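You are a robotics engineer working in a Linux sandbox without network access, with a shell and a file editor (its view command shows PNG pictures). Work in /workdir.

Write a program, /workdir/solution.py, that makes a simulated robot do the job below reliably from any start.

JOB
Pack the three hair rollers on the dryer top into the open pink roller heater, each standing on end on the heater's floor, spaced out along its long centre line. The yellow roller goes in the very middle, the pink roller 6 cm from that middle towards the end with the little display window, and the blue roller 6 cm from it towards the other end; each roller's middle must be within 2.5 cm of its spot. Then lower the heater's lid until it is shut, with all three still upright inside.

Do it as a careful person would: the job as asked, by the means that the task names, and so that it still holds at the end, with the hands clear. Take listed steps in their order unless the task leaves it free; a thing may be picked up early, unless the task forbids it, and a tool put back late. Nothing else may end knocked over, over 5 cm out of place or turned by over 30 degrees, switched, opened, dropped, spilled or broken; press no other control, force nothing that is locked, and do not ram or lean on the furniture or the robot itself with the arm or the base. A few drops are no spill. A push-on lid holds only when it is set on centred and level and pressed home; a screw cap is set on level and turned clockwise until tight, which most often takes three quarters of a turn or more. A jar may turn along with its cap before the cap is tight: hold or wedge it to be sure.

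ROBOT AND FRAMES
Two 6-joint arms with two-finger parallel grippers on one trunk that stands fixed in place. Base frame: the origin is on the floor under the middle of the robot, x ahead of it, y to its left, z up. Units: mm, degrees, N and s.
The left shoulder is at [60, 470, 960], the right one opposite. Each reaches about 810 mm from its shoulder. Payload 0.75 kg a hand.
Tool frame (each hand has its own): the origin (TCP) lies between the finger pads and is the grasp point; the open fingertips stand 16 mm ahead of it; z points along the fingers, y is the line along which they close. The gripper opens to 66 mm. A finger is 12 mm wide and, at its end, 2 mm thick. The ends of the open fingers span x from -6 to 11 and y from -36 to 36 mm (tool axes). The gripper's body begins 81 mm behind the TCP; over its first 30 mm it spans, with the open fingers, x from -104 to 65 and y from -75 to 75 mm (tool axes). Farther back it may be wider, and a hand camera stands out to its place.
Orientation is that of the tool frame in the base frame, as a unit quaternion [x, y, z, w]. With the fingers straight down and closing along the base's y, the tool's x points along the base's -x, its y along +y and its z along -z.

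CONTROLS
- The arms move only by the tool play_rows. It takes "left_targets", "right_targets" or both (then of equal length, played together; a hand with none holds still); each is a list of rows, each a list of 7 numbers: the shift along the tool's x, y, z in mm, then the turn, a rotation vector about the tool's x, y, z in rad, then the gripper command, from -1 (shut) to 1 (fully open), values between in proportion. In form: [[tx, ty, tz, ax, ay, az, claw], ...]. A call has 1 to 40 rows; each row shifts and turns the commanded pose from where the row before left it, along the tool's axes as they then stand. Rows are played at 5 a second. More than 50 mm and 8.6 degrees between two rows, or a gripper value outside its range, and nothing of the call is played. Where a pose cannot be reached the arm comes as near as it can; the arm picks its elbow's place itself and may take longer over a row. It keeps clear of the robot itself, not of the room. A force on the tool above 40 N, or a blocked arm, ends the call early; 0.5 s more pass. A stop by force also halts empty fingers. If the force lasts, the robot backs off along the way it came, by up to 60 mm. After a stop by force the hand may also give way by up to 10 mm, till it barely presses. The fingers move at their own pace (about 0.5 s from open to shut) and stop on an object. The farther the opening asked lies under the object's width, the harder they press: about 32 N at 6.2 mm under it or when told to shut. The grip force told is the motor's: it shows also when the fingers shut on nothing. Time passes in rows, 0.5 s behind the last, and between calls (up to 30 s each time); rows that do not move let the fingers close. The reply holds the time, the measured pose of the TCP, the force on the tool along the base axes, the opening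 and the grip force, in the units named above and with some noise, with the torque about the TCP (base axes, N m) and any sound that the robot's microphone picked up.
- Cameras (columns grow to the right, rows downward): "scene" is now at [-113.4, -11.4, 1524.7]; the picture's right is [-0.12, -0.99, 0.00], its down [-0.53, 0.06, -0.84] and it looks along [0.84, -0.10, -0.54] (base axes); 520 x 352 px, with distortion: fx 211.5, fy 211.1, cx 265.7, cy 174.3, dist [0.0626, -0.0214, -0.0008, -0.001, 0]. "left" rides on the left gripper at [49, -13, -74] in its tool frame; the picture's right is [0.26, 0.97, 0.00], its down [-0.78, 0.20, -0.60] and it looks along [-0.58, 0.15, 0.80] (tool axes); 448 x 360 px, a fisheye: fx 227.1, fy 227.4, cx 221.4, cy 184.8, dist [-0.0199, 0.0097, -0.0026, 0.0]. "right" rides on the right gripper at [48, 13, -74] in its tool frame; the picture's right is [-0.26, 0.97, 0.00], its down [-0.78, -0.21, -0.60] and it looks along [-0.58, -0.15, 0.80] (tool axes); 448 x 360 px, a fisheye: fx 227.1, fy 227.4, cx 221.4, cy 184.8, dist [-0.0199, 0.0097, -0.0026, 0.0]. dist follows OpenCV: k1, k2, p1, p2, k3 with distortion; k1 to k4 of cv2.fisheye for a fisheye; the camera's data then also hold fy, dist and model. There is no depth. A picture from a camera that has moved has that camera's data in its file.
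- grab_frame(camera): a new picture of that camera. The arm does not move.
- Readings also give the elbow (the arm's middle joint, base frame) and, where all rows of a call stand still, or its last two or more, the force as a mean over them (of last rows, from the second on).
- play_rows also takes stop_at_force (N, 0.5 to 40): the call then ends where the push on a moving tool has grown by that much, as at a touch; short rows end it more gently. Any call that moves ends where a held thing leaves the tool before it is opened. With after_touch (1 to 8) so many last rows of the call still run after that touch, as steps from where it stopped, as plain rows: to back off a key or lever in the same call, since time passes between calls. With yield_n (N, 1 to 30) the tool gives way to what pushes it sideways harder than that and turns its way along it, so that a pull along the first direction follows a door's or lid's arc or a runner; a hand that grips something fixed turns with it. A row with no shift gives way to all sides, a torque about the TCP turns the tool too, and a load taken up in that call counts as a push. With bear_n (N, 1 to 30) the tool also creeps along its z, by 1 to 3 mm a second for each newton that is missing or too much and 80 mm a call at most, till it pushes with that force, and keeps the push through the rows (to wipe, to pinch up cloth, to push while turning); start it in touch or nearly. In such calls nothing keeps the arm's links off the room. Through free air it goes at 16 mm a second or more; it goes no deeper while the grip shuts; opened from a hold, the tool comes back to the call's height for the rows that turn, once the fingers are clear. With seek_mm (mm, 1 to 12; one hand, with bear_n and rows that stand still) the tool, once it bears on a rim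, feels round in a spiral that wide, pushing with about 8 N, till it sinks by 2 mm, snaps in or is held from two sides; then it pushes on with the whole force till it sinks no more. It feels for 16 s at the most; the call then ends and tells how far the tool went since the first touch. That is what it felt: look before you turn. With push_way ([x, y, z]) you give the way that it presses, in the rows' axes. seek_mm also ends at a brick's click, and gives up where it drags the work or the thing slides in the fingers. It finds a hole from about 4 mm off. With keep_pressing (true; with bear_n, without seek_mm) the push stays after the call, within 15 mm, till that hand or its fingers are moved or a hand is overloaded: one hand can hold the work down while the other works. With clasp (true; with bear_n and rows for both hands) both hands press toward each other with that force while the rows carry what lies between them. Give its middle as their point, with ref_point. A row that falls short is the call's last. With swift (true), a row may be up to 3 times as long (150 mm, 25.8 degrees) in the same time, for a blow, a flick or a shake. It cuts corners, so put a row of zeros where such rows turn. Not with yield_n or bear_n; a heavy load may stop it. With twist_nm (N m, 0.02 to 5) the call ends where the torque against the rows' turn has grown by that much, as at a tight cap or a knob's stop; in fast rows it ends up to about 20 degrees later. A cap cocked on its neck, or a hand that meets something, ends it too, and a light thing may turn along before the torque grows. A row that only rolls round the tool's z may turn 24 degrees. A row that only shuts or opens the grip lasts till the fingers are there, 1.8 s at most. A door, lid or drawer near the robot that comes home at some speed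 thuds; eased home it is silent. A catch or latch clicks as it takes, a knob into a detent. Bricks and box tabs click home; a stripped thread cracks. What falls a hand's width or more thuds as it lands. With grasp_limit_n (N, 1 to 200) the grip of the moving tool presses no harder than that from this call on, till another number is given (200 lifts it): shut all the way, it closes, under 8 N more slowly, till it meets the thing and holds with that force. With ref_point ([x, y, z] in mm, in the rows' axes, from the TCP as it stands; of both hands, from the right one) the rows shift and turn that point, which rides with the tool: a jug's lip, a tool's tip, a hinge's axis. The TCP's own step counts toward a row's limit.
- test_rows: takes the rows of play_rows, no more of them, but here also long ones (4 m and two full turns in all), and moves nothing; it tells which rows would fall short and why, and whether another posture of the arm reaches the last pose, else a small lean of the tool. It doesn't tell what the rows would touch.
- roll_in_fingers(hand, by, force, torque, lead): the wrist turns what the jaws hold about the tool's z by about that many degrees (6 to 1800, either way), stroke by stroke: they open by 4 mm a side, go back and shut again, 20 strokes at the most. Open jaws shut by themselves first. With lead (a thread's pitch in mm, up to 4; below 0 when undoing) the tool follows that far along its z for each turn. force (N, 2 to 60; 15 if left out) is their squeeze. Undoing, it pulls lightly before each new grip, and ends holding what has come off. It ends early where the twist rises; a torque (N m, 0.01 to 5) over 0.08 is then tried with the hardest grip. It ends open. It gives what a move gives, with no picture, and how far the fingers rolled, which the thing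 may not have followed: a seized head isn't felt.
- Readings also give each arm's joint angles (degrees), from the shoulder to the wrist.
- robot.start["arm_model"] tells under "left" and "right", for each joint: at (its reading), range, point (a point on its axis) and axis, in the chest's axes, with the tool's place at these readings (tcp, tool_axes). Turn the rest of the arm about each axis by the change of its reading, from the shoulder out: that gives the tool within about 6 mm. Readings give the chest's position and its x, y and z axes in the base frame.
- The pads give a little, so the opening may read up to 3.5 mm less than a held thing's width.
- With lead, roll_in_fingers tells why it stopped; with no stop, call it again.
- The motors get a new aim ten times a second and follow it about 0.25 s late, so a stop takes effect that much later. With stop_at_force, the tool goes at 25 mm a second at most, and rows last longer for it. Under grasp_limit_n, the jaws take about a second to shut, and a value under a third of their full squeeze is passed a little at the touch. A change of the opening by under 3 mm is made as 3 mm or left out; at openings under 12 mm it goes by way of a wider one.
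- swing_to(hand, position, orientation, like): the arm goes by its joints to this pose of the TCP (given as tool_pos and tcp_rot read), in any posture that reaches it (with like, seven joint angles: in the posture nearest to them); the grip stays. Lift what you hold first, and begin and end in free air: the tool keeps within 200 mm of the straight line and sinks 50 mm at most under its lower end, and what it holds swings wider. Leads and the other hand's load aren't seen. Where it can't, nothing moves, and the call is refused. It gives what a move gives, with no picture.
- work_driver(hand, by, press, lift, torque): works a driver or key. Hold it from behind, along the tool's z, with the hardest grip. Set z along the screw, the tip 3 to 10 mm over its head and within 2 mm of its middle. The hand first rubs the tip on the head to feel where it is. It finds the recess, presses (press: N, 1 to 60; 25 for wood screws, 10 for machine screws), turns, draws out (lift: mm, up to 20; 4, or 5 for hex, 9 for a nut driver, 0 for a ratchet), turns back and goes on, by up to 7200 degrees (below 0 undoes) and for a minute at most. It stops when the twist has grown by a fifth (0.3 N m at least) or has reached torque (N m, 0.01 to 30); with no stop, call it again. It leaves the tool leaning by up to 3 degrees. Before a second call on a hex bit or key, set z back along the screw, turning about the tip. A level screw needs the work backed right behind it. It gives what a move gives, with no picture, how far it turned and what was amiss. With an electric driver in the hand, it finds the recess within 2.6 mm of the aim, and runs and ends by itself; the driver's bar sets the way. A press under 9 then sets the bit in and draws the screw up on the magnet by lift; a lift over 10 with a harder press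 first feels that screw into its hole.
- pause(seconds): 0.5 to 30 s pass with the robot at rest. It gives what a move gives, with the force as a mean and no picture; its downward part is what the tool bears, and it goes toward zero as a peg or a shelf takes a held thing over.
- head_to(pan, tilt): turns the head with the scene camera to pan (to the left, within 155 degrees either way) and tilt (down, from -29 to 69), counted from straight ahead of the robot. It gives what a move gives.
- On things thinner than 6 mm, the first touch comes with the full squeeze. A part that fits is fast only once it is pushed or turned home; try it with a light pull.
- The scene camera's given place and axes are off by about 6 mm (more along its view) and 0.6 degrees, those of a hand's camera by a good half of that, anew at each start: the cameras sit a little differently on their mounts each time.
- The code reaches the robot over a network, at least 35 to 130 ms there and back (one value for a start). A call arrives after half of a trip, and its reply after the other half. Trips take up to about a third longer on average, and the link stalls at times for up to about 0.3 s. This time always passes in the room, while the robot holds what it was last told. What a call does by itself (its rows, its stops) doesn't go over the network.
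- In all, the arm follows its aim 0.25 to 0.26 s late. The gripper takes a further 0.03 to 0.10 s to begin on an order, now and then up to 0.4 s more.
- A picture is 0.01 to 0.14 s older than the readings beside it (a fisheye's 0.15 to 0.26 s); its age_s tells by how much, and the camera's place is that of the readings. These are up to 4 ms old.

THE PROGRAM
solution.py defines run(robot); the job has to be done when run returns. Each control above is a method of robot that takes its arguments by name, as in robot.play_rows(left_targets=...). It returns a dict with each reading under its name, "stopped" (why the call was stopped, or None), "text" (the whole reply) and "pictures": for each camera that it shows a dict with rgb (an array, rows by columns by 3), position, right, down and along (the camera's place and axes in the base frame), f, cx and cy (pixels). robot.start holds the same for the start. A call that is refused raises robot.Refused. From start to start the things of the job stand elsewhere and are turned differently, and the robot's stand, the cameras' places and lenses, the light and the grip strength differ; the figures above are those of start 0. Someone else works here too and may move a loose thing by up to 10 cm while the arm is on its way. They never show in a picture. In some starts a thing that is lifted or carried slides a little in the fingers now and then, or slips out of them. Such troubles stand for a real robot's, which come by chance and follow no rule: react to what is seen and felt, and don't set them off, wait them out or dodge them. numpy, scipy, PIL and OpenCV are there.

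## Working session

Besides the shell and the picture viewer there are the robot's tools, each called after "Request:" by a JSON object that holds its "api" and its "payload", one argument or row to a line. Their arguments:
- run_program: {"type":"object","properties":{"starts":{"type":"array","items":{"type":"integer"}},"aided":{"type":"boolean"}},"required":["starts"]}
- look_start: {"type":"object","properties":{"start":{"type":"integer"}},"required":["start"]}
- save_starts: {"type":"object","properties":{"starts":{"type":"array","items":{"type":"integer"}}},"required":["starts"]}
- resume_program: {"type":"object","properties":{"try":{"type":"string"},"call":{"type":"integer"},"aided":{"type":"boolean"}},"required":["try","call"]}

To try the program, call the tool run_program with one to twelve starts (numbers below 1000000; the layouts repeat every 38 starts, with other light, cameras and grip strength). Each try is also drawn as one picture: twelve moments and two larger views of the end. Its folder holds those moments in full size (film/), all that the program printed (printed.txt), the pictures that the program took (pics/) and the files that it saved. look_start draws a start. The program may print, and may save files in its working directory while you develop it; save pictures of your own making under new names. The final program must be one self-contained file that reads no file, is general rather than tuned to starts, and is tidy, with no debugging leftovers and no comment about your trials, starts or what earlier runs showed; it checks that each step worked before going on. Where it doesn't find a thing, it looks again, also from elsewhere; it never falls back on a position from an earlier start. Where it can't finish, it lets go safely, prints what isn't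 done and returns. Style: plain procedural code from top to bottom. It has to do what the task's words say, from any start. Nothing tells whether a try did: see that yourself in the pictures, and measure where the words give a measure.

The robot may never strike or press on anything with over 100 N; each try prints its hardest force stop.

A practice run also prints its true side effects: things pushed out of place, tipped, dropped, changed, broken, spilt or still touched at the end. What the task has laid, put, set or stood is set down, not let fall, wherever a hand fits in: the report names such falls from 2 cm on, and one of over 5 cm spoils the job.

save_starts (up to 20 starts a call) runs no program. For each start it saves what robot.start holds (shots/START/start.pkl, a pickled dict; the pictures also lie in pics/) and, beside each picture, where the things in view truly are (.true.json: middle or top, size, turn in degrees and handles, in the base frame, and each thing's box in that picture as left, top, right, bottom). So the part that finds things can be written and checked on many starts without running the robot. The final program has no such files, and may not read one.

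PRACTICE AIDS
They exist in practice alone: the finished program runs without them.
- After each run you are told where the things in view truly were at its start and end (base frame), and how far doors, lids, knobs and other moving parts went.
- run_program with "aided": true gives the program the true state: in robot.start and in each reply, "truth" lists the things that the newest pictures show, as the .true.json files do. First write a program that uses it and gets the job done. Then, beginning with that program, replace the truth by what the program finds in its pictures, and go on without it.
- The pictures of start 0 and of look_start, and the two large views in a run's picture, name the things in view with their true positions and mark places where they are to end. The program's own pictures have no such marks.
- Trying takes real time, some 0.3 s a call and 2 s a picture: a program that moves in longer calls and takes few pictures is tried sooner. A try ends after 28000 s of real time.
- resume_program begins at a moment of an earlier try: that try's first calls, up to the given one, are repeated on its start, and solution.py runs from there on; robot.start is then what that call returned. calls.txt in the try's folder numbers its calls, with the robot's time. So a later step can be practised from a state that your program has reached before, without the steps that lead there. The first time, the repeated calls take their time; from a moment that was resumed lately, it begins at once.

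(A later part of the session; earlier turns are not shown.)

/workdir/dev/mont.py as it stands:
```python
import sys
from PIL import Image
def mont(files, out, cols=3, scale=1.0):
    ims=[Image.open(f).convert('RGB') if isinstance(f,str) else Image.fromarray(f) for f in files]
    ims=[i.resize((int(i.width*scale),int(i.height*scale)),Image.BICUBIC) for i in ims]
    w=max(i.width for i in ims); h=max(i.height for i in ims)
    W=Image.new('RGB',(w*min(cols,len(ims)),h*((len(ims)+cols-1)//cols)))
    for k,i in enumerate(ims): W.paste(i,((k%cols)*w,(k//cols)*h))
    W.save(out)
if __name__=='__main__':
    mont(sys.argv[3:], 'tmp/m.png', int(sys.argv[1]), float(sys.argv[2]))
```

```bash
cd /workdir && cat src/e_move.py src/f_plan.py
```

```text
# ---------------------------------------------------------------- moving

def joints_of(reply, hand):
    """An arm's joint readings, counted as forward() counts them."""
    waist, shoulder, _, elbow, roll, pitch, twist = reply[hand + "_joint angles"]
    side = -1 if hand == "left" else 1
    return np.array([side * waist, shoulder + ELBOW_OFFSET, elbow - ELBOW_OFFSET, side * roll, pitch, side * twist])


def new_arm(start, hand, heater):
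    q = joints_of(start, hand)
    tcp, tool, _ = forward(hand, q)
    return {"hand": hand, "q": q, "home": q, "sent": (tcp, tool), "way": np.zeros(6),
            "friction": np.c_[JOINT_SAG, JOINT_FRICTION],
            "friction doubt": np.array([np.diag([0.5, 0.2 * f]) ** 2 for f in JOINT_FRICTION]),
            "gap": start[hand + "_finger_gap"], "claw": 1.0, "holds": None, "load": None,
            "camera": placed(view_of(start["pictures"][hand]), -tool.T @ tcp, tool.T),
            "mount": np.zeros(3), "mount known": False, "white": np.array([1.1, 1.0, 0.93]),
            "calibration": np.r_[np.zeros(9), heater], "doubt": np.diag(CALIBRATION_DOUBT ** 2), "looked from": q}


def play(job, arm, rows, **options):
    """Plays rows with the claw as it is and takes in the readings. Returns why it stopped, or None."""
    hand = arm["hand"]
    rows = [[float(v) for v in (*row, arm["claw"])] for row in rows]
    for first in range(0, len(rows), 40):
        reply = job["robot"].play_rows(**{hand + "_targets": rows[first:first + 40]}, **options)
        arm["q"], arm["gap"] = joints_of(reply, hand), reply[hand + "_finger_gap"]
        job["last"] = reply  #DBG
        if reply["stopped"]:
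            note("STOPPED", reply["stopped"], reply["text"])  #DBG
            arm["sent"] = forward(hand, arm["q"] + arm["friction"][:, 0])[:2]
            arm["friction doubt"][:, 0, 0] += JOINT_FRICTION ** 2 + 0.1
            return reply["stopped"]
    return None


def set_gap(job, arm, gap, **options):
    arm["claw"] = gap / 33.0 - 1
    play(job, arm, np.zeros((3, 6)), **options)
    note("  gap", gap, "->", arm["gap"], job["last"][arm["hand"] + "_grip_force"])  #DBG


def learn_friction(arm, lead, moved, distance):
    """Kalman update of each joint's sag and friction from how far its command leads its reading."""
    for joint, way in enumerate(arm["way"]):
        estimate, doubt, row = arm["friction"][joint], arm["friction doubt"][joint], np.array([1, way])
        doubt += np.diag([0.015 * distance + 0.02, 0.003 * distance * JOINT_FRICTION[joint]]) ** 2
        surprise = lead[joint] - row @ estimate
        if way * moved[joint] > 0.12 or way * surprise > 0:
            gain = doubt @ row / (row @ doubt @ row + 0.04 ** 2)
            estimate += gain * surprise
            doubt -= np.outer(gain, row @ doubt)
            estimate[1] = np.clip(estimate[1], 0.5 * JOINT_FRICTION[joint], 1.7 * JOINT_FRICTION[joint])


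def move(job, arm, path, pace=25.0, touching=False):
    """Goes through a list of postures, `pace` mm a row. Returns whether it got through unstopped.

    A joint only follows once its command leads it by its friction, so that lead is added in
    whichever way the joint has to go.
    """
    hand, start, here = arm["hand"], arm["q"], arm["q"]
    sag, friction = arm["friction"].T
    rows, turned_at = [], start.copy()
    for goal in path:
        way = np.where(np.abs(goal - here) > 0.06, np.sign(goal - here), arm["way"])
        turned_at = np.where(way == arm["way"], turned_at, here)
        lead = sag + way * friction * np.where(way == arm["way"], 1.0, 0.92)
        length = np.linalg.norm(forward(hand, goal)[0] - forward(hand, here)[0])
        steps = int(max(length / pace, 5 * np.abs(goal - here).max() / pace)) + 1
        for q in np.linspace(here, goal, steps + 1)[int(np.all(way == arm["way"])):]:
            (tcp, tool), (next_tcp, next_tool, _) = arm["sent"], forward(hand, q + lead)
            turn = rotation_vector(tool.T @ next_tool)
            parts = int(max(np.linalg.norm(next_tcp - tcp) / 45, np.degrees(np.linalg.norm(turn)) / 8)) + 1
            for part in range(parts):
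                axes = tool @ cv2.Rodrigues(turn * part / parts)[0]
                rows.append(np.r_[axes.T @ (next_tcp - tcp), turn] / parts)
            arm["sent"] = next_tcp, next_tool
        arm["way"], here = way, goal
    if play(job, arm, rows + [np.zeros(6)] * 2):
        return False
    note("  move", hand, len(rows), "t", job["last"]["time"], "at", true_pose(arm, arm["q"])[0], "err", true_pose(arm, arm["q"])[0] - true_pose(arm, here)[0], "dq", (arm["q"] - here).round(2).tolist(), "gap", arm["gap"], "F", job["last"][hand + "_contact_force"])  #DBG
    dump("moves", hand, arm["sent"], start, turned_at, arm["q"], here, lead, arm["way"], touching, job["last"][hand + "_tool_pos"], job["last"][hand + "_tcp_rot"], job["last"][hand + "_contact_force"])  #DBG
    if not touching:
        learn_friction(arm, here + lead - arm["q"], arm["q"] - turned_at, np.abs(here - start)[:3].max())
    return True


def settle(job, arm, goal, tolerance=1.2):
    """Repeats small moves till the TCP has come to rest at the goal."""
    for _ in range(4):
        if np.linalg.norm(forward(arm["hand"], goal)[0] - forward(arm["hand"], arm["q"])[0]) < tolerance:
            break
        if not move(job, arm, [goal], pace=8):
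            return False
    return True


def straight(arm, start, end, tool, give=0):
    """Postures along a straight line, without its start, or None if it is out of reach."""
    steps = int(np.linalg.norm(end - start) / 15) + 2
    path = [joints_for(arm, tcp, tool, give) for tcp in np.linspace(start, end, steps)[1:]]
    return None if any(q is None for q in path) else path


def other_rollers(job, but=None):
    return [roller for colour, roller in job["rollers"].items() if colour != but]


def route_clearance(job, arm, route, enough):
    """The least room along a route; the search ends as soon as it is less than `enough`."""
    least = np.inf
    for a, b in zip(route, route[1:]):
        for q in np.linspace(a, b, int(np.abs((b - a) * [1, 1, 1, 0.4, 0.5, 0.3]).max() / 1.5) + 2)[1:]:
            least = min(least, clearance(arm, q, arm["gap"], job["lid"], other_rollers(job), arm["load"]))
            if least < enough:
                return least
    return least


def travel(job, arm, goal, margin=22):
    """Goes to a posture by the shortest of a family of raised and drawn-back routes that is clear."""
    start = arm["q"]
    ends = [clearance(arm, q, arm["gap"], job["lid"], other_rollers(job), arm["load"]) for q in (start, goal)]
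    routes = [[start, goal]]
    for rise, back, shares in product((0, 30, 60, 100, 160), (0, 40, 90, 160), ((0.5,), (0,), (1,), (0.2, 0.8), (0, 1))):
        route = [start]
        for share in shares:
            tcp, tool, _ = true_pose(arm, start + share * (goal - start))
            route.append(joints_for(arm, tcp + rise * Z - back * unit(tool[:, 2] * [1, 1, 0] + 0.2 * X), tool, 20))
        if all(q is not None for q in route):
            routes.append(route + [goal])
    routes.sort(key=lambda route: np.linalg.norm(np.diff([forward(arm["hand"], q)[0] for q in route], axis=0), axis=1).sum())
    for enough, route in product((min(margin, min(ends) - 2), min(margin / 3, min(ends) - 4)), routes):
        if route_clearance(job, arm, route, enough) >= enough:
            note("  travel", len(route) - 2, "vias, enough %.0f" % enough, np.array(ends))  #DBG
            return move(job, arm, route[1:])
    note("  NO ROUTE", np.array(ends))  #DBG
    return False


# ---------------------------------------------------------------- choosing grasps and places

def load_at(lean):
    """Centre and upward axis, in the tool's axes, of a roller taken at this lean."""
    axis = aim(0, lean).T @ Z
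    return GRIP_POINT - axis * (ROLLER_LENGTH / 2 - GRIP_DEPTH), axis


def strain(path):
    """A penalty for postures near the ends of the joints' ranges."""
    spare = np.minimum(np.array(path) - JOINT_LOW, JOINT_HIGH - np.array(path)).min(0)
    return 0.4 * np.maximum([0, 4, 12, 10, 12, 10] - spare, 0).sum() + 0.02 * abs(path[0][3])


def grasps(job, colour, roller, leans):
    """For each hand and lean, the best way to take a roller: (score, tool axes, its top's way)."""
    centre, axis = roller
    others, best = other_rollers(job, colour), {}
    for arm, lean, end, heading in product(job["arms"].values(), leans, (1,) if axis is Z else (1, -1), range(-180, 180, 10)):
        tool = swing(Z, end * axis) @ aim(heading, lean)
        tcp = centre - tool @ load_at(lean)[0]
        path = [joints_for(arm, tcp - back * tool[:, 2], tool) for back in (0, 35, 80)]
        if tool[2, 2] > -0.3 or any(q is None for q in path):
            continue
        room = min(clearance(arm, q, PICK_GAP, job["lid"], others) for q in path)
        score = min(room, 18) - strain(path) - 20 * abs(tool[2, 1])
        if room > 2 and score > best.get((arm["hand"], lean), (-np.inf,))[0]:
            best[arm["hand"], lean] = score, tool, end * axis
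    return best


def standing_pose(load, place, heading, tilt):
    """TCP and tool axes that stand the load on a place, with the tool leaning `tilt` too much."""
    centre, axis = load
    tool = aim(0, np.degrees(np.arctan2(-axis[0], -axis[2])))
    tool = spin(Z, heading) @ spin(Y, -tilt) @ swing(tool @ axis, Z) @ tool
    lowest = (roller_rims(centre, axis) @ tool[2]).min()
    return np.r_[place[:2] - (tool @ centre)[:2], place[2] - lowest], tool


def over(arm, tcp, tool, height):
    """The posture at a height on the way down to a pose; higher up it lies a little nearer."""
    back = unit(tool[:, 2] * [1, 1, 0]) * 0.25 * max(height - 25, 0)
    return joints_for(arm, tcp + height * Z - back, tool, int(max(height - 10, 0) / 6))


def rate_setting(job, arm, load, place, heading, tilt, rollers, least):
    """The room on the way down to a place and out again, less the strain; -inf if under `least`."""
    tcp, tool = standing_pose(load, place, heading, tilt)
    path, room = [], 12.0
    for height in (0, 20, 45, 70, hover_height(place)):
        path.append(over(arm, tcp, tool, height))
        if path[-1] is None:
            return -np.inf
        held = (2 * ROLLER_RADIUS, job["lid"], rollers, load) if height else (RELEASE_GAP, job["lid"], rollers)
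        room = min(room, clearance(arm, path[-1], *held))
        if room < 2 or room - 0.3 * strain(path[:1]) <= least:
            return -np.inf
    return room - 0.3 * strain(path[:1])


def hover_height(place):
    return TUB[1][2] - TUB_FLOOR + 15 if in_tub(place) else 45


def best_setting(job, arm, colour, load, places, tilts=(0,)):
    """The best (score, place, heading, tilt) for standing a load on one of the (place, cost) pairs."""
    rollers = other_rollers(job, colour)
    rollers += [(np.r_[spot, TUB_FLOOR + ROLLER_LENGTH / 2], Z) for other, spot in SPOTS.items()
                if other != colour and not is_packed(job, other)]
    best = (-np.inf, None, None, None)
    for tilt, (place, cost), heading in product(tilts, places, sorted(range(-90, 91, 10), key=abs)):
        cost += 0.08 * tilt ** 2
        if 12 - cost > best[0]:
            score = rate_setting(job, arm, load, place, heading, tilt, rollers, best[0] + cost) - cost
            if score > best[0]:
                best = score, place, heading, tilt
    return best


def tub_places(colour):
    """Places near a roller's spot, each with a cost for how far off it lies."""
    spot = SPOTS[colour]
    shifts = [np.array([x, -np.sign(spot[1]) * y]) for x, y in product((0, 5, 10), (0, 4, 8, 12) if spot[1] else (0,))]
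    return sorted(((np.r_[spot + shift, TUB_FLOOR], 0.025 * shift @ shift) for shift in shifts), key=lambda p: p[1])


def staging_places(job, colour):
    """Free places beside the heater from which a roller can be taken again and put in."""
    fits = tub_scores(job, colour)
    places = []
    for x, y in product((-130, -80, -30, 20), (-215, -165, 165, 215)):
        centre = np.array([x, y, ROLLER_LENGTH / 2])
        if obstacle_distance(centre[None] + 30 * Z, job["lid"], other_rollers(job, colour))[0] > 50:
            options = grasps(job, colour, (centre, Z), {lean for _, lean in fits})
            scores = [min(grasp[0], 12) + fits[key] for key, grasp in options.items() if key in fits]
            if scores:
                places.append((np.array([x, y, 0.0]), 24 - max(scores)))
    return sorted(places, key=lambda p: p[1])


def tub_scores(job, colour):
    """For each hand and lean that can stand the roller on its spot, how well."""
    scores = {(hand, lean): best_setting(job, arm, colour, load_at(lean), tub_places(colour))[0]
              for (hand, arm), lean in product(job["arms"].items(), LEANS[:5])}
    good = max(scores.values()) - 5
    return {key: score for key, score in scores.items() if score > good}


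def choose_grasp(job, colour):
    """(hand, lean, tool axes, the top's way): one that fits into the tub, else one for a regrasp."""
    roller = job["rollers"][colour]
    options, fits = grasps(job, colour, roller, LEANS), tub_scores(job, colour)
    scores = {key: 0.5 * grasp[0] + fits[key] for key, grasp in options.items() if key in fits and grasp[0] > 3}
    note("plan", colour, "fits", *["%s%d:%.0f" % (k[0][0], k[1], v) for k, v in fits.items()], "grasps", *["%s%d:%.0f" % (k[0][0], k[1], v[0]) for k, v in options.items()])  #DBG
    if not scores and options and fits:
        places = sorted(staging_places(job, colour), key=lambda p: p[1] + 0.01 * np.linalg.norm(p[0] - roller[0]))
        for (hand, lean), grasp in options.items():
            setting = best_setting(job, job["arms"][hand], colour, load_at(lean), places)
            if setting[1] is not None:
                scores[hand, lean] = grasp[0] + setting[0]
    if not scores:
        return None
    key = max(scores, key=scores.get)
    return (*key, *options[key][1:])


def choose_setting(job, arm):
    """(place, heading, tilt) for the held roller: its spot if that can be done, else beside the heater."""
    colour, tilts = arm["holds"], (0, 3, -3, 6, -6)
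    setting = best_setting(job, arm, colour, arm["load"], tub_places(colour), tilts)
    if setting[0] < max(tub_scores(job, colour).values(), default=np.inf) - 7:
        here = true_pose(arm, arm["q"])[0]
        places = [(place, cost + 0.01 * np.linalg.norm(place - here)) for place, cost in staging_places(job, colour)]
        setting = best_setting(job, arm, colour, arm["load"], places, tilts + (10, -10))
    note("setting", setting)  #DBG
    return None if setting[1] is None else setting[1:]
```

```bash
cd /workdir && cat src/g_steps.py src/y_run.py src/z_debug.py dev/build.py dev/probe.py dev/lib.py dev/t12.py dev/t6.py
```

```text
# ---------------------------------------------------------------- the steps of the job

def is_packed(job, colour):
    centre, axis = job["rollers"].get(colour, (None, None))
    return axis is Z and in_tub(centre) and np.linalg.norm(centre[:2] - SPOTS[colour]) < 21


def park(job, arm):
    if np.abs(arm["q"] - arm["home"]).max() > 4:
        return travel(job, arm, arm["home"], 40)
    return True


def take_turn(job, arm):
    """Parks the other arm, so that this one has the dryer top to itself."""
    return all(park(job, other) for other in job["arms"].values() if other is not arm)


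def look_from(job, arm, tcp, heading, lean):
    """Looks from a pose, if this arm can get there with room to spare. Returns what it saw."""
    goal = joints_for(arm, np.array(tcp, float), aim(heading, lean), 20)
    if goal is None or clearance(arm, goal, arm["gap"], job["lid"], other_rollers(job)) < 25:
        return []
    if not (take_turn(job, arm) and travel(job, arm, goal, 40)):
        return []
    return look(job, arm)


def calibrate(job, arm):
    """Looks at the heater from this arm's side and from the front. Returns whether it was seen."""
    side, sightings = np.sign(SHOULDERS[arm["hand"]][1]), 0
    for x, y, z, heading in ((-150, 160, 230, 40), (-100, 50, 190, 15), (-120, 110, 200, 35), (-170, 60, 260, 15)):
        sightings += "heater" in look_from(job, arm, (x, side * y, z), -side * heading, 28)
        if sightings == 2:
            break
    return sightings > 0


def search(job, colour):
    """Looks for a roller with the hand cameras, all round the heater and into it."""
    arms = sorted(job["arms"].values(), key=lambda arm: -np.abs(arm["q"] - arm["home"]).max())
    for arm in arms:
        side = np.sign(SHOULDERS[arm["hand"]][1])
        if colour not in job["rollers"] and arm["gap"] < PICK_GAP - 3:
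            set_gap(job, arm, PICK_GAP)
        for x, y, z, heading in ((10, 210, 160, 35), (60, 220, 160, 70), (-90, 30, 180, 10), (-170, 200, 220, 10),
                                 (-220, 60, 240, 30), (-30, 330, 200, 10)):
            if colour not in job["rollers"]:
                look_from(job, arm, (x, side * y, z), -side * heading, 30)
    if colour not in job["rollers"] and all(park(job, arm) for arm in arms):
        look_over_scene(job, job["robot"].grab_frame(camera="scene")["pictures"]["scene"])
    return colour in job["rollers"]


def back_out(job, arm, distance):
    """Draws the hand back along its fingers."""
    tcp, tool, _ = true_pose(arm, arm["q"])
    path = straight(arm, tcp, tcp - distance * tool[:, 2], tool, 12)
    return path is not None and move(job, arm, path, pace=10)


def still_holds(job, arm):
    """Whether the roller is still between the fingers; if not, it is forgotten and the hand opens."""
    if arm["holds"] is not None and arm["gap"] < 18:
        print("The", arm["holds"], "roller slipped out of the fingers.")
        arm["holds"] = arm["load"] = None
        job["robot"].pause(seconds=3)
    return arm["holds"] is not None


def pick(job, colour, hand, lean, tool, top):
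    """Takes a roller, looking at it twice on the way in. Returns whether it is held."""
    arm, planned = job["arms"][hand], job["rollers"][colour]
    note("PICK", colour, hand, lean, tool[:, 2].round(2), planned[0])  #DBG

    def stand_off(back):
        centre, axis = job["rollers"][colour]
        turned = swing(top, axis * np.sign(axis @ top)) @ tool
        return joints_for(arm, centre - turned @ (load_at(lean)[0] + back * Z), turned, 3 + back // 10)

    set_gap(job, arm, PICK_GAP)
    if not (take_turn(job, arm) and travel(job, arm, stand_off(80))):
        return False
    for stages in ((55, 32), (22, 10, 0)):
        job["quality"][colour] = 0
        if colour not in look(job, arm):
            del job["rollers"][colour]
            return False
        path = [stand_off(back) for back in stages]
        if shift_of(planned, job["rollers"][colour]) > 14 or any(q is None for q in path):
            return False
        if not (move(job, arm, path[:1], pace=10) and settle(job, arm, path[0], 2.5)
                and move(job, arm, path[1:], pace=8) and settle(job, arm, path[-1])):
            back_out(job, arm, 60)
            return False
    tcp, tool, _ = true_pose(arm, arm["q"])
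    centre, axis = job["rollers"].pop(colour)
    set_gap(job, arm, 0, grasp_limit_n=GRIP_FORCE)
    if not 20 < arm["gap"] < 2 * ROLLER_RADIUS + 3:
        set_gap(job, arm, PICK_GAP)
        back_out(job, arm, 80)
        look(job, arm)
        return False
    arm["holds"], arm["load"] = colour, (tool.T @ (centre - tcp), tool.T @ axis * np.sign(axis @ top))
    note("  expected load", *arm["load"])  #DBG
    look(job, arm)  #DBG
    path = [over(arm, tcp, tool, height) for height in np.linspace(0, hover_height(centre), 5)[1:]]
    move(job, arm, [q for q in path if q is not None] or [arm["q"]], pace=12)
    return still_holds(job, arm) and "load" in look(job, arm)


def set_down(job, arm, place, heading, tilt):
    """Stands the held roller on a place. Returns False, still holding it, if it has to start anew."""
    colour, planned = arm["holds"], arm["load"]

    def posture(height):
        return over(arm, *standing_pose(arm["load"], place, heading, tilt), height)

    hover = hover_height(place)
    if not travel(job, arm, posture(hover)):
        return False
    for stages in (np.linspace(hover, 24, 5), (24, 14, 7)):
        if not (still_holds(job, arm) and "load" in look(job, arm)):
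            return False
        path = [posture(height) for height in stages]
        if shift_of(planned, arm["load"]) > 6 or any(q is None for q in path):
            return False
        if not (move(job, arm, path[:1], pace=10) and settle(job, arm, path[0], 2.5)
                and move(job, arm, path[1:], pace=9) and settle(job, arm, path[-1])):
            return False
    look(job, arm)  #DBG
    move(job, arm, [posture(-1.5) if posture(-1.5) is not None else arm["q"]], pace=3, touching=True)
    look(job, arm)  #DBG
    set_gap(job, arm, RELEASE_GAP)
    arm["holds"] = arm["load"] = None
    job["rollers"][colour], job["quality"][colour] = (place + Z * ROLLER_LENGTH / 2, Z), 0
    back_out(job, arm, 45)
    look(job, arm)  #DBG
    back_out(job, arm, 65)
    if colour not in look(job, arm):
        del job["rollers"][colour]
    return True


def pack(job, colour):
    """Brings one roller to its spot, by way of a regrasp where one grasp won't do."""
    for _ in range(9):
        if colour not in job["rollers"] and not search(job, colour):
            return False
        if is_packed(job, colour):
            return True
        grasp = choose_grasp(job, colour)
        if grasp is None:
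            return False
        arm = job["arms"][grasp[0]]
        pick(job, colour, *grasp)
        for _ in range(5):
            if still_holds(job, arm):
                setting = choose_setting(job, arm)
                if setting is not None:
                    set_down(job, arm, *setting)
        if arm["holds"] is not None:
            return False
    return is_packed(job, colour)


def run(robot):
    job = {"robot": robot, "arms": {}, "rollers": {}, "quality": {}, "lid": LID_OPEN}
    heater = look_over_scene(job, robot.start["pictures"]["scene"])
    job["arms"] = {hand: new_arm(robot.start, hand, heater) for hand in SHOULDERS}
    for arm in job["arms"].values():
        calibrate(job, arm)
    for colour in SPOTS:
        if colour not in job["rollers"]:
            search(job, colour)
    for colour in SPOTS:
        print(colour, pack(job, colour), job["rollers"].get(colour))
    for arm in job["arms"].values():
        park(job, arm)


DEBUG = {"level": 1, "n": 0, "file": "log.txt"}
np.set_printoptions(precision=1, suppress=True, linewidth=220)


def note(*words, level=1):
    if level <= DEBUG["level"]:
        if DEBUG["file"]:
            with open(DEBUG["file"], "a") as f:
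                print(*words, file=f)
        else:
            print(*words)


def draw(job, arm, image, camera, view, usable):
    im = cv2.resize((255 * np.clip(image / 255, 0, 1) ** 0.8).astype(np.uint8), None, fx=2, fy=2, interpolation=cv2.INTER_CUBIC)
    def dots(v, pts, col):
        if len(pts):
            for u in project(v, pts):
                if np.abs(u).max() < 2000:
                    cv2.circle(im, tuple(((u + .5) * 2).astype(int).tolist()), 1, col, -1)
    dots(view, outline_pixels(view, heater_outline(view, job["lid"]), usable.astype(np.float32))[0], (0, 160, 0))
    dots(camera, finger_outline(camera, arm["gap"])[0], (0, 255, 255))
    for c, r in job["rollers"].items():
        dots(view, roller_rims(*r, 24), (255, 0, 0))
    if arm["load"] is not None:
        dots(camera, roller_rims(*arm["load"], 24), (0, 0, 255))
    DEBUG["n"] += 1
    note("  (dbg %d)" % DEBUG["n"])
    cv2.imwrite(DEBUG.get("dir", "") + "dbg_%02d.jpg" % DEBUG["n"], im[..., ::-1])


def dump(name, *things):
    import pickle
    if DEBUG["file"]:
        with open(name + ".pkl", "ab") as f:
            pickle.dump(things, f)
import glob,sys
final='final' in sys.argv
fs=sorted(glob.glob('/workdir/src/[a-z]_*.py'))
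src=''.join(open(f).read() for f in fs if not(final and 'z_' in f))
if final: src=''.join(l for l in src.splitlines(True) if '#DBG' not in l)
open('/workdir/solution.py','w').write(src); compile(src,'solution.py','exec'); print(len(src.splitlines()),'lines')
import glob,sys
fs=sorted(glob.glob('/workdir/src/[a-z]_*.py'))
src=''.join(open(f).read() for f in fs)+'\n\n'+open(sys.argv[1]).read()
open('/workdir/solution.py','w').write(src); compile(src,'solution.py','exec')
import glob, pickle, json, numpy as np
def load_src(upto='z'):
    g={}
    src=''.join(open(f).read() for f in sorted(glob.glob('/workdir/src/[a-z]_*.py')) if f.split("/")[-1][0]<=upto or "z_" in f)
    open('/workdir/tmp/all.py','w').write(src)
    exec(compile(src,'/workdir/tmp/all.py','exec'),g); return g
np.set_printoptions(precision=1,suppress=True,linewidth=200)
def truth(s):
    T=json.load(open(f'/workdir/shots/{s}/pics/000_scene.true.json'))['things']
    H=np.array([t for t in T if t['name']=='roller heater lid'][0]['pivot'])-[55,0,94]
    return H,[np.array(t['centre'])-H for t in T if t['name']=='hair roller']

def stream(path):
    out=[]
    with open(path,'rb') as f:
        while True:
            try: out.append(pickle.load(f))
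            except EOFError: return out
import sys,time; sys.path.insert(0,'dev')
from lib import *; g=load_src('e'); globals().update(g)
np.set_printoptions(precision=2)
def jac(h,q):
    p,R,_=forward(h,q); J=[]
    for k in range(6):
        p1,R1,_=forward(h,q+0.01*np.eye(6)[k]); J.append(np.r_[p1-p,np.degrees(rotation_vector(R1@R.T))]/0.01)
    return np.array(J).T,p
def skew(v): return np.cross(np.eye(3),v)
runs=sys.argv[1:]; DATA=[]
for run in runs:
  M=stream(f'runs/{run}/moves.pkl')
  for h in SHOULDERS:
    D=[m for m in M if m[0]==h]
    if D: DATA.append((h,[(m,jac(h,m[5]+m[6])) for m in D]))
def evaluate(P,verbose=False):
    nll=0; out=[]; fin=[]
    for h,D in DATA:
        x=np.r_[0,P['s1'],P['s2'],0,P['s4'],0, .12,P['f1'],P['f2'],.11,P['f4'],.12, P['tx'],0,2.5,0,-.45,0]
        C=np.diag(np.r_[.05,P['ds1'],.15,.1,.1,.05, .03,.15,.08,.03,.04,.03, 1,1,1,.15,.15,.15]**2); p0=np.array([300,SHOULDERS[h][1],1160])
        for (_,sent,start,turned,q,goal,lead,way,touch,*_),(J,p) in D:
            Ji=np.linalg.inv(J); B=np.eye(6); B[:3,3:]=-np.radians(1)*skew(p-p0)
            tcp,tool,el=forward(h,goal); r=np.hypot(*(tcp-100*tool[:,2]-SHOULDERS[h])[:2])/550
            gs=np.ones(6); gs[1]=1+P['gs']*(r-1); gf=np.ones(6); gf[1]=1+P['gf']*(r-1)
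            H=np.c_[np.diag(gs),np.diag(way*gf),-Ji@B]
            dist=np.abs(goal-start).max()/20
            C=C+np.diag(np.r_[np.array([.5,2,1,1,1,1])*P['qs'],np.array([0,1,.3,0,0,0])*P['qf'],np.zeros(6)]**2)*dist+np.diag(np.r_[np.zeros(12),[P['qt']]*3,[P['qr']]*3]**2)
            if touch: continue
            ok=way*(q-turned)>0.12
            if not ok.any(): continue
            R=Ji@np.diag([P['nt']**2]*3+[P['nr']**2]*3)@Ji.T+np.diag(np.array([1,2,1.5,1,1,1])*P['nq'])**2
            e=(goal+lead-q-H@x); S=(H@C@H.T+R)[ok][:,ok]; Si=np.linalg.inv(S); m2=e[ok]@Si@e[ok]
            nll+=0.5*np.linalg.slogdet(S)[1]+(4+ok.sum()/2)*np.log(1+m2/8)
            if ok[1] and ok[2] and ok[4]: out.append((J@np.where(ok,e,0))[:3])
            K=C@H[ok].T@Si; x=x+K@e[ok]; C=C-K@H[ok]@C
        fin.append(x)
    out=np.array(out)
    if verbose: print(nll,len(out),'rms',np.sqrt((out**2).mean(0)),'p90',np.percentile(np.abs(out),90,axis=0)); print(np.array(fin))
    return nll
P=dict(s1=-1.4,s2=-.3,s4=0.001,f1=1.1,f2=.4,f4=.15,tx=-1.5,ds1=.3,gs=1.3,gf=.7,qs=.04,qf=.03,qt=.15,qr=.02,nt=.7,nr=.15,nq=.05)
best=evaluate(P,True)
for it in range(4):
    for k in P:
        for f in (1.3,1/1.3):
            Q=dict(P); Q[k]=P[k]*f if k not in('s4',) else P[k]+(f-1)/4; v=evaluate(Q)
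            if v<best: best,P=v,Q; break
print({k:round(v,3) for k,v in P.items()}); evaluate(P,True)
import sys,time; sys.path.insert(0,'dev')
from lib import *; g=load_src('g'); globals().update(g)
DEBUG.update(file=None,dir='tmp/',level=int(sys.argv[1]))
for s in map(int,sys.argv[2:]):
    d=pickle.load(open(f'shots/{s}/start.pkl','rb')); H,Rs=truth(s)
    job={'arms':{},'rollers':{},'quality':{},'lid':100.}
    look_over_scene(job,d['pictures']['scene'])
    job['arms']={h:new_arm(d,h,np.r_[H,0]) for h in SHOULDERS}
    for r in Rs:
        if all(np.linalg.norm(r-k[0])>30 for k in job['rollers'].values()): job['rollers']['pink' if r[1]>0 else 'yellow']=(r,Z)
    if 'yellow' not in job['rollers']: job['rollers']['yellow']=(np.array([155,-72,30.]),Z)
    out=[]
    for c in SPOTS:
      for k in range(3):
        t0=time.time(); r=job['rollers'][c][0]; gr=choose_grasp(job,c)
        if gr is None: out.append(f'{c}{r[:2]} NONE'); break
        arm=job['arms'][gr[0]]; arm['holds']=c; arm['load']=load_at(gr[1]); del job['rollers'][c]; arm['q']=joints_for(arm,r-gr[2]@arm['load'][0],gr[2])
        room=clearance(arm,arm['q'],50,100.,other_rollers(job))
        st=choose_setting(job,arm); tcp,tool=standing_pose(arm['load'],*st); room2=clearance(arm,over(arm,tcp,tool,0),40,100.,other_rollers(job))
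        arm['holds']=arm['load']=None; job['rollers'][c]=(st[0]+30*Z,Z)
        out.append(f"{c[0]}({r[0]:.0f},{r[1]:.0f}) {gr[0][0]} L{gr[1]} h{np.degrees(np.arctan2(gr[2][1,2],gr[2][0,2])):.0f} c{room:.0f} ->({st[0][0]:.0f},{st[0][1]:.0f}) h{st[1]} t{st[2]} c{room2:.0f} {time.time()-t0:.0f}s")
        if in_tub(st[0]): break
    print(s,H[:2].astype(int),' | '.join(out),flush=True)
```

View /workdir/start0/pics/000_scene.png

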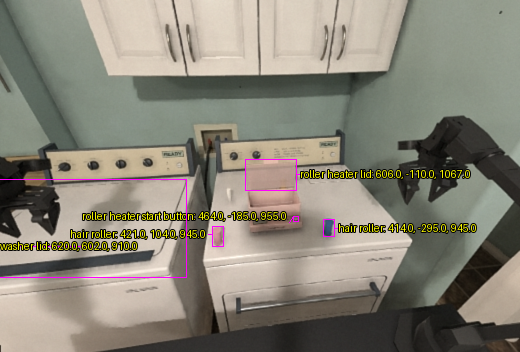

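```bash
cd /workdir && ls runs runs/007_start14 && cat runs/007_start14/log.txt | cut -c1-220 | head -120; cat dev/brief.sh dev/loads.sh dev/show.py
```

```text
runs:
002_start1
004_start0
005_start0
006_start1
006_start14
006_start20
006_start7
006_start8
006_start9
007_start14
008_start1
008_start14
008_start7
009_start1
010_start1

runs/007_start14:
calls.txt
dbg_01.jpg
dbg_02.jpg
dbg_03.jpg
dbg_04.jpg
dbg_05.jpg
dbg_06.jpg
dbg_07.jpg
dbg_08.jpg
dbg_09.jpg
dbg_10.jpg
dbg_100.jpg
dbg_101.jpg
dbg_102.jpg
dbg_103.jpg
dbg_104.jpg
dbg_105.jpg
dbg_106.jpg
dbg_107.jpg
dbg_108.jpg
dbg_109.jpg
dbg_11.jpg
dbg_110.jpg
dbg_111.jpg
dbg_112.jpg
dbg_113.jpg
dbg_114.jpg
dbg_115.jpg
dbg_116.jpg
dbg_117.jpg
dbg_118.jpg
dbg_119.jpg
dbg_12.jpg
dbg_120.jpg
dbg_121.jpg
dbg_122.jpg
dbg_123.jpg
dbg_124.jpg
dbg_125.jpg
dbg_126.jpg
dbg_127.jpg
dbg_128.jpg
dbg_129.jpg
dbg_13.jpg
dbg_130.jpg
dbg_131.jpg
dbg_132.jpg
dbg_133.jpg
dbg_134.jpg
dbg_135.jpg
dbg_136.jpg
dbg_137.jpg
dbg_138.jpg
dbg_139.jpg
dbg_14.jpg
dbg_140.jpg
dbg_141.jpg
dbg_142.jpg
dbg_143.jpg
dbg_144.jpg
dbg_145.jpg
dbg_146.jpg
dbg_147.jpg
dbg_148.jpg
dbg_149.jpg
dbg_15.jpg
dbg_150.jpg
dbg_151.jpg
dbg_152.jpg
dbg_153.jpg
dbg_154.jpg
dbg_155.jpg
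dbg_156.jpg
dbg_157.jpg
dbg_158.jpg
dbg_159.jpg
dbg_16.jpg
dbg_160.jpg
dbg_17.jpg
dbg_18.jpg
dbg_19.jpg
dbg_20.jpg
dbg_21.jpg
dbg_22.jpg
dbg_23.jpg
dbg_24.jpg
dbg_25.jpg
dbg_26.jpg
dbg_27.jpg
dbg_28.jpg
dbg_29.jpg
dbg_30.jpg
dbg_31.jpg
dbg_32.jpg
dbg_33.jpg
dbg_34.jpg
dbg_35.jpg
dbg_36.jpg
dbg_37.jpg
dbg_38.jpg
dbg_39.jpg
dbg_40.jpg
dbg_41.jpg
dbg_42.jpg
dbg_43.jpg
dbg_44.jpg
dbg_45.jpg
dbg_46.jpg
dbg_47.jpg
dbg_48.jpg
dbg_49.jpg
dbg_50.jpg
dbg_51.jpg
dbg_52.jpg
dbg_53.jpg
dbg_54.jpg
dbg_55.jpg
dbg_56.jpg
dbg_57.jpg
dbg_58.jpg
dbg_59.jpg
dbg_60.jpg
dbg_61.jpg
dbg_62.jpg
dbg_63.jpg
dbg_64.jpg
dbg_65.jpg
dbg_66.jpg
dbg_67.jpg
dbg_68.jpg
dbg_69.jpg
dbg_70.jpg
dbg_71.jpg
dbg_72.jpg
dbg_73.jpg
dbg_74.jpg
dbg_75.jpg
dbg_76.jpg
dbg_77.jpg
dbg_78.jpg
dbg_79.jpg
dbg_80.jpg
dbg_81.jpg
dbg_82.jpg
dbg_83.jpg
dbg_84.jpg
dbg_85.jpg
dbg_86.jpg
dbg_87.jpg
dbg_88.jpg
dbg_89.jpg
dbg_90.jpg
dbg_91.jpg
dbg_92.jpg
dbg_93.jpg
dbg_94.jpg
dbg_95.jpg
dbg_96.jpg
dbg_97.jpg
dbg_98.jpg
dbg_99.jpg
film
film.png
log.txt
pics
printed.txt
solution.py
scene [489.3 -11.9 910.9   1.5] 174 175
  saw ('pink', -90.8, 162.4, 30.0) ('blue', -58.2, -147.5, 30.0) ('yellow', 96.4, -123.8, 30.0)
  travel 1 vias, enough 40 [149.9 154.4]
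  move left 16 t 4.8 at [-152.7  161.8  230.2] err [-2.7  1.8  0.2] dq [-0.59, -0.71, 0.89, 0.97, -0.32, -0.74] gap 66.0 F [-6.6, 10.8, -7.8]
  mount [-1.9  1.9  1.6] 43 48
  look left 133/147 shift [-0.3 -3.3 -2.5] cal [ -0.    0.2   0.1   2.3   0.2  -0.    0.   -0.2   0.1 490.7  -8.3 911.6  -0.1]
  saw ('pink', -92.6, 162.7, 30.0)
  (dbg 1)
  travel 0 vias, enough 40 [154.1  90.2]
  move left 8 t 8.5 at [-98.1  49.1 186.5] err [ 1.9 -0.9 -3.5] dq [0.2, 0.63, -0.45, -0.21, 0.13, 0.41] gap 66.0 F [-10.7, 19.8, -11.9]
  look left 146/150 shift [-2.3 -1.3  1.5] cal [ -0.3   0.1   0.1   2.6   0.7  -1.    0.2  -0.    0.1 491.2  -5.4 911.6   0.4]
  saw ('pink', -92.4, 161.1, 30.0) ('blue', -58.4, -147.3, 30.0)
  (dbg 2)
  travel 0 vias, enough 40 [ 88.7 161. ]
  move left 19 t 13.7 at [-193.5  483.   252.6] err [-4.1 -0.9  7.1] dq [0.44, -1.51, -0.2, -0.86, -0.24, 0.39] gap 66.0 F [10.8, -1.8, 8.0]
  travel 0 vias, enough -5 [ -3.1 164.2]
  move right 13 t 17.3 at [-153.4 -163.3  231.8] err [-3.4 -3.3  1.8] dq [0.47, -0.99, 0.81, -0.96, -0.03, 0.49] gap 66.0 F [-7.6, -10.4, -8.6]
  mount [ 2.4  2.6 -1.8] 48 48
  look right 153/162 shift [ 1.4 -0.4  1.5] cal [  0.3  -0.1   0.   -0.3  -1.6  -2.    0.3   0.1   0.1 492.9 -10.1 912.4   0.5]
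  saw ('pink', -92.4, 161.1, 30.0) ('blue', -59.9, -145.8, 30.0) ('yellow', 91.3, -123.1, 30.0)
  (dbg 3)
  travel 0 vias, enough 40 [169.   90.2]
  move right 9 t 21.4 at [-98.1 -48.2 186.6] err [ 1.9  1.8 -3.4] dq [-0.3, 0.57, -0.36, 0.66, -0.18, -0.48] gap 66.0 F [-9.6, -16.5, -9.6]
  look right 143/143 shift [-0.9 -0.1 -0.9] cal [  0.4   0.    0.   -0.5  -1.8  -1.8   0.3  -0.1   0.2 494.4  -9.7 912.7   0.4]
  saw ('pink', -92.7, 159.6, 30.0) ('blue', -59.8, -146.3, 30.0)
  (dbg 4)
plan pink fits {('left', 20): np.float64(-0.4), ('left', 25): np.float64(3.4), ('left', 30): np.float64(3.4), ('left', 35): np.float64(2.9), ('left', 40): np.float64(1.5)} grasps {('left', 20): np.float64(18.0), ('left',
PICK pink left 30 [ 0.4 -0.3 -0.9] [-92.7 159.6  30. ]
  gap 50 -> 50.0 0.0
  travel 0 vias, enough -9 [85.8 -7.4]
  move right 18 t 31.0 at [-194.8 -458.8  251.8] err [-3.3  0.7  7.3] dq [0.07, -1.08, -0.54, 0.12, 0.14, -0.23] gap 66.0 F [11.9, 1.9, 8.6]
  travel 1 vias, enough 22 [163.4  59.6]
  move left 16 t 35.3 at [-123.9  184.6  123.8] err [-0.7 -0.6 -5.2] dq [-0.44, 0.63, 0.03, 0.87, 0.29, -0.7] gap 50.0 F [2.4, -0.2, 6.9]
  look left 77/81 shift [-0.2 -0.3 -0.5] cal [ -0.3   0.   -0.    2.8   0.9  -0.7   0.   -0.2   0.3 491.3  -4.9 912.5   0.4]
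  saw ('pink', -93.2, 163.7, 30.0)
  (dbg 5)
  move left 4 t 37.2 at [-113.9  182.3  107.6] err [0.2 1.1 0.3] dq [0.21, 0.04, -0.22, -0.27, 0.49, 0.53] gap 50.0 F [-0.6, -0.9, 5.8]
  move left 4 t 39.0 at [-104.6  174.4   86.9] err [ 0.7  0.5 -0.5] dq [0.15, 0.11, -0.08, -0.15, 0.09, 0.19] gap 50.0 F [1.4, -1.6, 7.0]
  look left 83/85 shift [-0.1 -0.6 -0.1] cal [ -0.4  -0.   -0.    2.9   1.   -0.9  -0.1  -0.5   0.5 491.5  -4.5 912.8   0.6]
  saw ('pink', -92.6, 163.6, 30.0)
  (dbg 6)
  move left 1 t 40.4 at [-100.1  172.    79.1] err [0.8 1.4 0.3] dq [0.13, -0.14, 0.15, 0.22, -0.12, -0.15] gap 50.0 F [0.6, -2.2, 6.3]
  move left 5 t 42.3 at [-92.2 163.9  59.5] err [ 0.3  0.3 -0.2] dq [0.05, 0.01, 0.03, 0.04, -0.04, -0.01] gap 50.0 F [-9.4, 7.7, -0.4]
  gap 0 -> 30.8 19.5
  expected load [14.9 -0.5 25.5] [-0.5  0.  -0.9]
  look left 60/60 shift [-0.4  0.1 -0.5] cal [ -0.5   0.1   0.    3.    1.   -1.   -0.2  -0.6   0.5 491.9  -4.6 912.6   0.7]
  load [17.1 -0.7 22. ] [-0.5 -0.  -0.9] lean 27.1 miss 0.53 share 0.59
  saw
  (dbg 7)
  move left 6 t 46.5 at [-95.5 167.5  99.2] err [ 0.5  0.4 -5.3] dq [0.08, 0.48, 0.3, 0.02, -0.31, -0.21] gap 30.8 F [0.9, -0.1, -9.1]
  look left 77/77 shift [ 0.5 -0.1  0. ] cal [ -0.5   0.1  -0.    3.1   0.9  -1.2  -0.2  -0.6   0.6 491.9  -4.5 912.8   0.7]
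  load [18.9 -1.1 19.3] [-0.4 -0.  -0.9] lean 22.6 miss 0.79 share 0.59
  saw
  (dbg 8)
setting (np.float64(-0.026354337907751546), array([ 0., 52., 16.]), 10, 3)
  travel 1 vias, enough 22 [41.5 28.7]
  move left 18 t 54.6 at [ -6.1  52.  159.2] err [ 1.3 -0.9 -1.1] dq [0.1, 0.83, -1.37, -0.18, 0.52, 0.69] gap 30.8 F [-13.2, 18.4, -8.9]
  look left 69/71 shift [-0.4  0.5 -0.9] cal [ -0.4   0.1  -0.1   2.8   1.   -1.1  -0.6  -0.6   0.8 492.3  -5.3 913.4   0.7]
  load [21.  -1.3 16.4] [-0.3 -0.  -0.9] lean 20.3 miss 0.99 share 0.59
  saw
  (dbg 9)
setting (np.float64(-3.027608281290417), array([ 0., 52., 16.]), 10, 6)
  travel 0 vias, enough 22 [26.8 29.9]
  move left 2 t 59.2 at [ -4.9  51.4 150.6] err [-0.3 -2.8 -8.8] dq [-0.07, 0.82, -0.03, -0.39, -0.07, 0.44] gap 30.8 F [21.5, -27.2, 10.2]
  look left 66/66 shift [ 0.   0.2 -0.1] cal [ -0.4   0.1  -0.2   2.7   1.   -1.1  -0.6  -0.6   0.9 492.3  -5.4 913.5   0.6]
  load [21.  -1.2 16.6] [-0.3 -0.  -0.9] lean 20.7 miss 1.29 share 0.62
  saw
  (dbg 10)
  move left 3 t 61.3 at [ -4.9  54.8 160. ] err [0.  0.5 0.4] dq [0.02, 0.04, -0.16, 0.03, 0.19, -0.32] gap 30.8 F [-18.1, 23.4, -12.5]
  move left 11 t 64.4 at [ 9.4 55.7 96.2] err [-1.4 -0.2  0.5] dq [-0.2, -0.92, 1.73, 0.3, -1.02, -0.24] gap 30.8 F [3.4, -5.4, 6.3]
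  move left 3 t 66.0 at [11.3 55.8 88.4] err [ 0.5 -0.1 -7.3] dq [0.06, 0.99, -0.62, -0.09, 0.46, -0.02] gap 30.8 F [10.9, -14.3, 6.6]
  move left 2 t 67.3 at [11.1 56.9 99.5] err [0.3 1.  3.9] dq [0.06, -0.36, -0.01, 0.07, 0.05, 0.05] gap 30.8 F [23.8, -26.7, 8.1]
  move left 2 t 68.7 at [11.2 56.2 91.9] err [ 0.5  0.3 -3.7] dq [0.09, -0.27, 1.2, -0.1, -0.85, 0.04] gap 30.8 F [11.0, -12.1, 7.7]
  move left 2 t 70.0 at [10.2 55.4 96.3] err [-0.6 -0.5  0.7] dq [-0.0, -0.17, 0.16, -0.22, -0.13, 0.22] gap 30.8 F [-0.7, -2.3, 2.8]
  look left 35/35 shift [-0.5 -0.8 -0.1] cal [ -0.4   0.1  -0.1   2.7   1.1  -1.3  -0.4  -0.6   0.7 492.1  -4.9 913.7   0.7]
  load [35.6 -0.9 -3.6] [-0.6 -0.1 -0.8] lean 34.9 miss 3.79 share 0.53
  saw
  (dbg 11)
setting (np.float64(-2.85966945881172), array([ 0., 52., 16.]), 10, 6)
  travel 0 vias, enough 14 [16.4 29.4]
  move left 4 t 74.9 at [ -5.6  55.4 161.2] err [-0.7  1.1  1.6] dq [0.05, -0.9, 1.39, -0.12, -0.69, -0.24] gap 30.8 F [-1.2, 3.2, -8.8]
  look left 76/76 shift [0.5 0.6 0.1] cal [ -0.4   0.1  -0.1   2.9   1.1  -1.3  -0.4  -0.7   0.7 492.   -4.9 913.6   0.7]
  load [23.7 -2.1 11.5] [-0.2 -0.  -1. ] lean 11.8 miss 0.81 share 0.59
  saw
  (dbg 12)
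setting (np.float64(1.4879252945788668), array([ 20., 165.,   0.]), -10, 0)
  travel 2 vias, enough 22 [31.8 28.8]
  move left 15 t 92.5 at [ 38.3 163.8  93. ] err [ 1.9 -2.1  2. ] dq [-0.16, 0.59, -1.38, 0.25, 0.51, -0.45] gap 30.8 F [25.2, -18.8, 6.5]
  look left 0/0 shift [0. 0. 0.] cal [ -0.4   0.1  -0.1   2.9   1.1  -1.3  -0.4  -0.7   0.7 492.   -4.9 913.6   0.7]
  load [21.8 -1.9 13.9] [-0.3 -0.  -1. ] lean 15.5 miss 1.21 share 0.59
  saw
  (dbg 13)
  move left 5 t 94.8 at [ 33.4 167.   95.1] err [0.7 1.  1. ] dq [0.13, 0.14, -0.45, -0.02, 0.47, 0.08] gap 30.8 F [24.1, -16.1, 6.0]
  move left 5 t 96.8 at [ 36.5 164.6  74.5] err [-1.   0.2  1.3] dq [-0.14, -0.3, 0.3, 0.28, -0.06, 0.02] gap 30.8 F [4.3, -2.4, 7.1]
  move left 2 t 98.1 at [ 37.  163.4  71.5] err [-0.5 -1.  -1.7] dq [-0.09, 0.14, 0.07, -0.08, -0.09, -0.1] gap 30.8 F [-21.1, 12.5, -7.3]
  move left 2 t 99.5 at [ 38.6 164.9  75.2] err [1.1 0.5 2. ] dq [0.12, -0.06, -0.25, -0.07, 0.05, 0.12] gap 30.8 F [20.6, -15.0, 3.8]
  move left 2 t 100.8 at [ 36.6 165.3  73.4] err [-0.9  0.8  0.2] dq [0.01, -0.17, 0.21, -0.01, 0.12, -0.0] gap 30.8 F [6.7, -2.9, -2.9]
  move left 2 t 102.2 at [ 36.7 165.1  73.3] err [-0.8  0.7  0.2] dq [-0.01, -0.21, 0.32, 0.06, -0.04, -0.04] gap 30.8 F [-10.7, 8.2, -1.9]
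  look left 0/0 shift [0. 0. 0.] cal [ -0.4   0.1  -0.1   2.9   1.1  -1.3  -0.4  -0.7   0.7 492.   -4.9 913.6   0.7]
  load [21.4 -1.5 14.9] [-0.3 -0.  -1. ] lean 16.6 miss 2.62 share 0.62
  saw
  (dbg 14)
setting (np.float64(2.6965570265931564), array([ 20., 165.,   0.]), -20, 0)
  travel 0 vias, enough 22 [24.1 28.4]
  move left 4 t 117.1 at [ 32.6 163.6  92.7] err [-0.1 -0.1 -1.5] dq [0.04, 0.07, 0.16, -0.13, -0.13, 0.21] gap 30.8 F [-0.5, -0.2, -8.3]
  look left 0/0 shift [0. 0. 0.] cal [ -0.4   0.1  -0.1   2.9   1.1  -1.3  -0.4  -0.7   0.7 492.   -4.9 913.6   0.7]
  load [23.5 -1.9 11.4] [-0.2 -0.  -1. ] lean 11.5 miss 0.63 share 0.56
  saw
  (dbg 15)
  move left 6 t 119.6 at [ 35.3 162.   91.1] err [-0.6 -0.4  0.3] dq [-0.02, 0.05, -0.17, -0.13, 0.23, -0.08] gap 30.8 F [-22.2, 14.6, -8.4]
  move left 5 t 121.5 at [ 41.4 160.   72.1] err [ 1.1 -0.1  2.2] dq [-0.01, -0.04, -0.3, 0.19, -0.01, 0.08] gap 30.8 F [4.6, -2.5, 7.1]
  move left 2 t 122.9 at [ 41.3 159.7  71.2] err [ 1.  -0.4  1.4] dq [0.02, 0.13, -0.47, 0.01, 0.14, -0.11] gap 30.8 F [3.7, -2.5, 5.1]
  move left 2 t 124.2 at [ 40.2 160.   67.6] err [-0.1 -0.1 -2.2] dq [0.03, 0.08, 0.26, -0.14, -0.23, -0.07] gap 30.8 F [22.7, -15.0, 6.0]
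  move left 2 t 125.6 at [ 40.5 161.6  68. ] err [ 0.1  1.5 -1.8] dq [0.09, 0.13, 0.08, 0.14, 0.15, -0.18] gap 30.8 F [-1.8, 1.0, -9.1]
  move left 2 t 126.9 at [ 40.  160.1  69.3] err [-0.3 -0.  -0.6] dq [-0.07, -0.07, 0.24, 0.17, -0.16, 0.02] gap 30.8 F [5.9, -3.7, -3.5]
  look left 0/0 shift [0. 0. 0.] cal [ -0.4   0.1  -0.1   2.9   1.1  -1.3  -0.4  -0.7   0.7 492.   -4.9 913.6   0.7]
  load [23.4 -2.  11.6] [-0.2 -0.  -1. ] lean 11.8 miss 0.71 share 0.56
  saw
  (dbg 16)
  move left 2 t 128.5 at [ 40.2 160.1  69.2] err [ 0.  -0.3 -0.9] dq [-0.08, -0.07, 0.29, 0.16, -0.33, 0.12] gap 30.8 F [19.8, -15.1, 3.0]
#!/bin/bash
grep -vE "^  (move|saw|look|\(dbg|travel|mount)" runs/$1/log.txt | cut -c1-${2:-170}
#!/bin/bash
awk '/^  load/{l=$0} /\(dbg/{if(l!="")print $2, l; l=""} /^PICK|^setting|STOP/{print}' runs/$1/log.txt | cut -c1-110
import sys; sys.path.insert(0,'/workdir/dev')
from mont import mont; import cv2
# show.py cols scale crop run:n,n,n ...
cols,scale,crop=int(sys.argv[1]),float(sys.argv[2]),sys.argv[3]; ims=[]
for a in sys.argv[4:]:
    run,ns=a.split(':')
    for n in ns.split(','):
        im=cv2.imread(f'/workdir/runs/{run}/dbg_{int(n):02d}.jpg')[...,::-1].copy()
        if crop=='c': im=im[0:440,230:670].copy()
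        cv2.putText(im,n,(8,30),0,1,(255,255,0),2); ims.append(im)
mont(ims,'/workdir/tmp/m.png',cols,scale)
```

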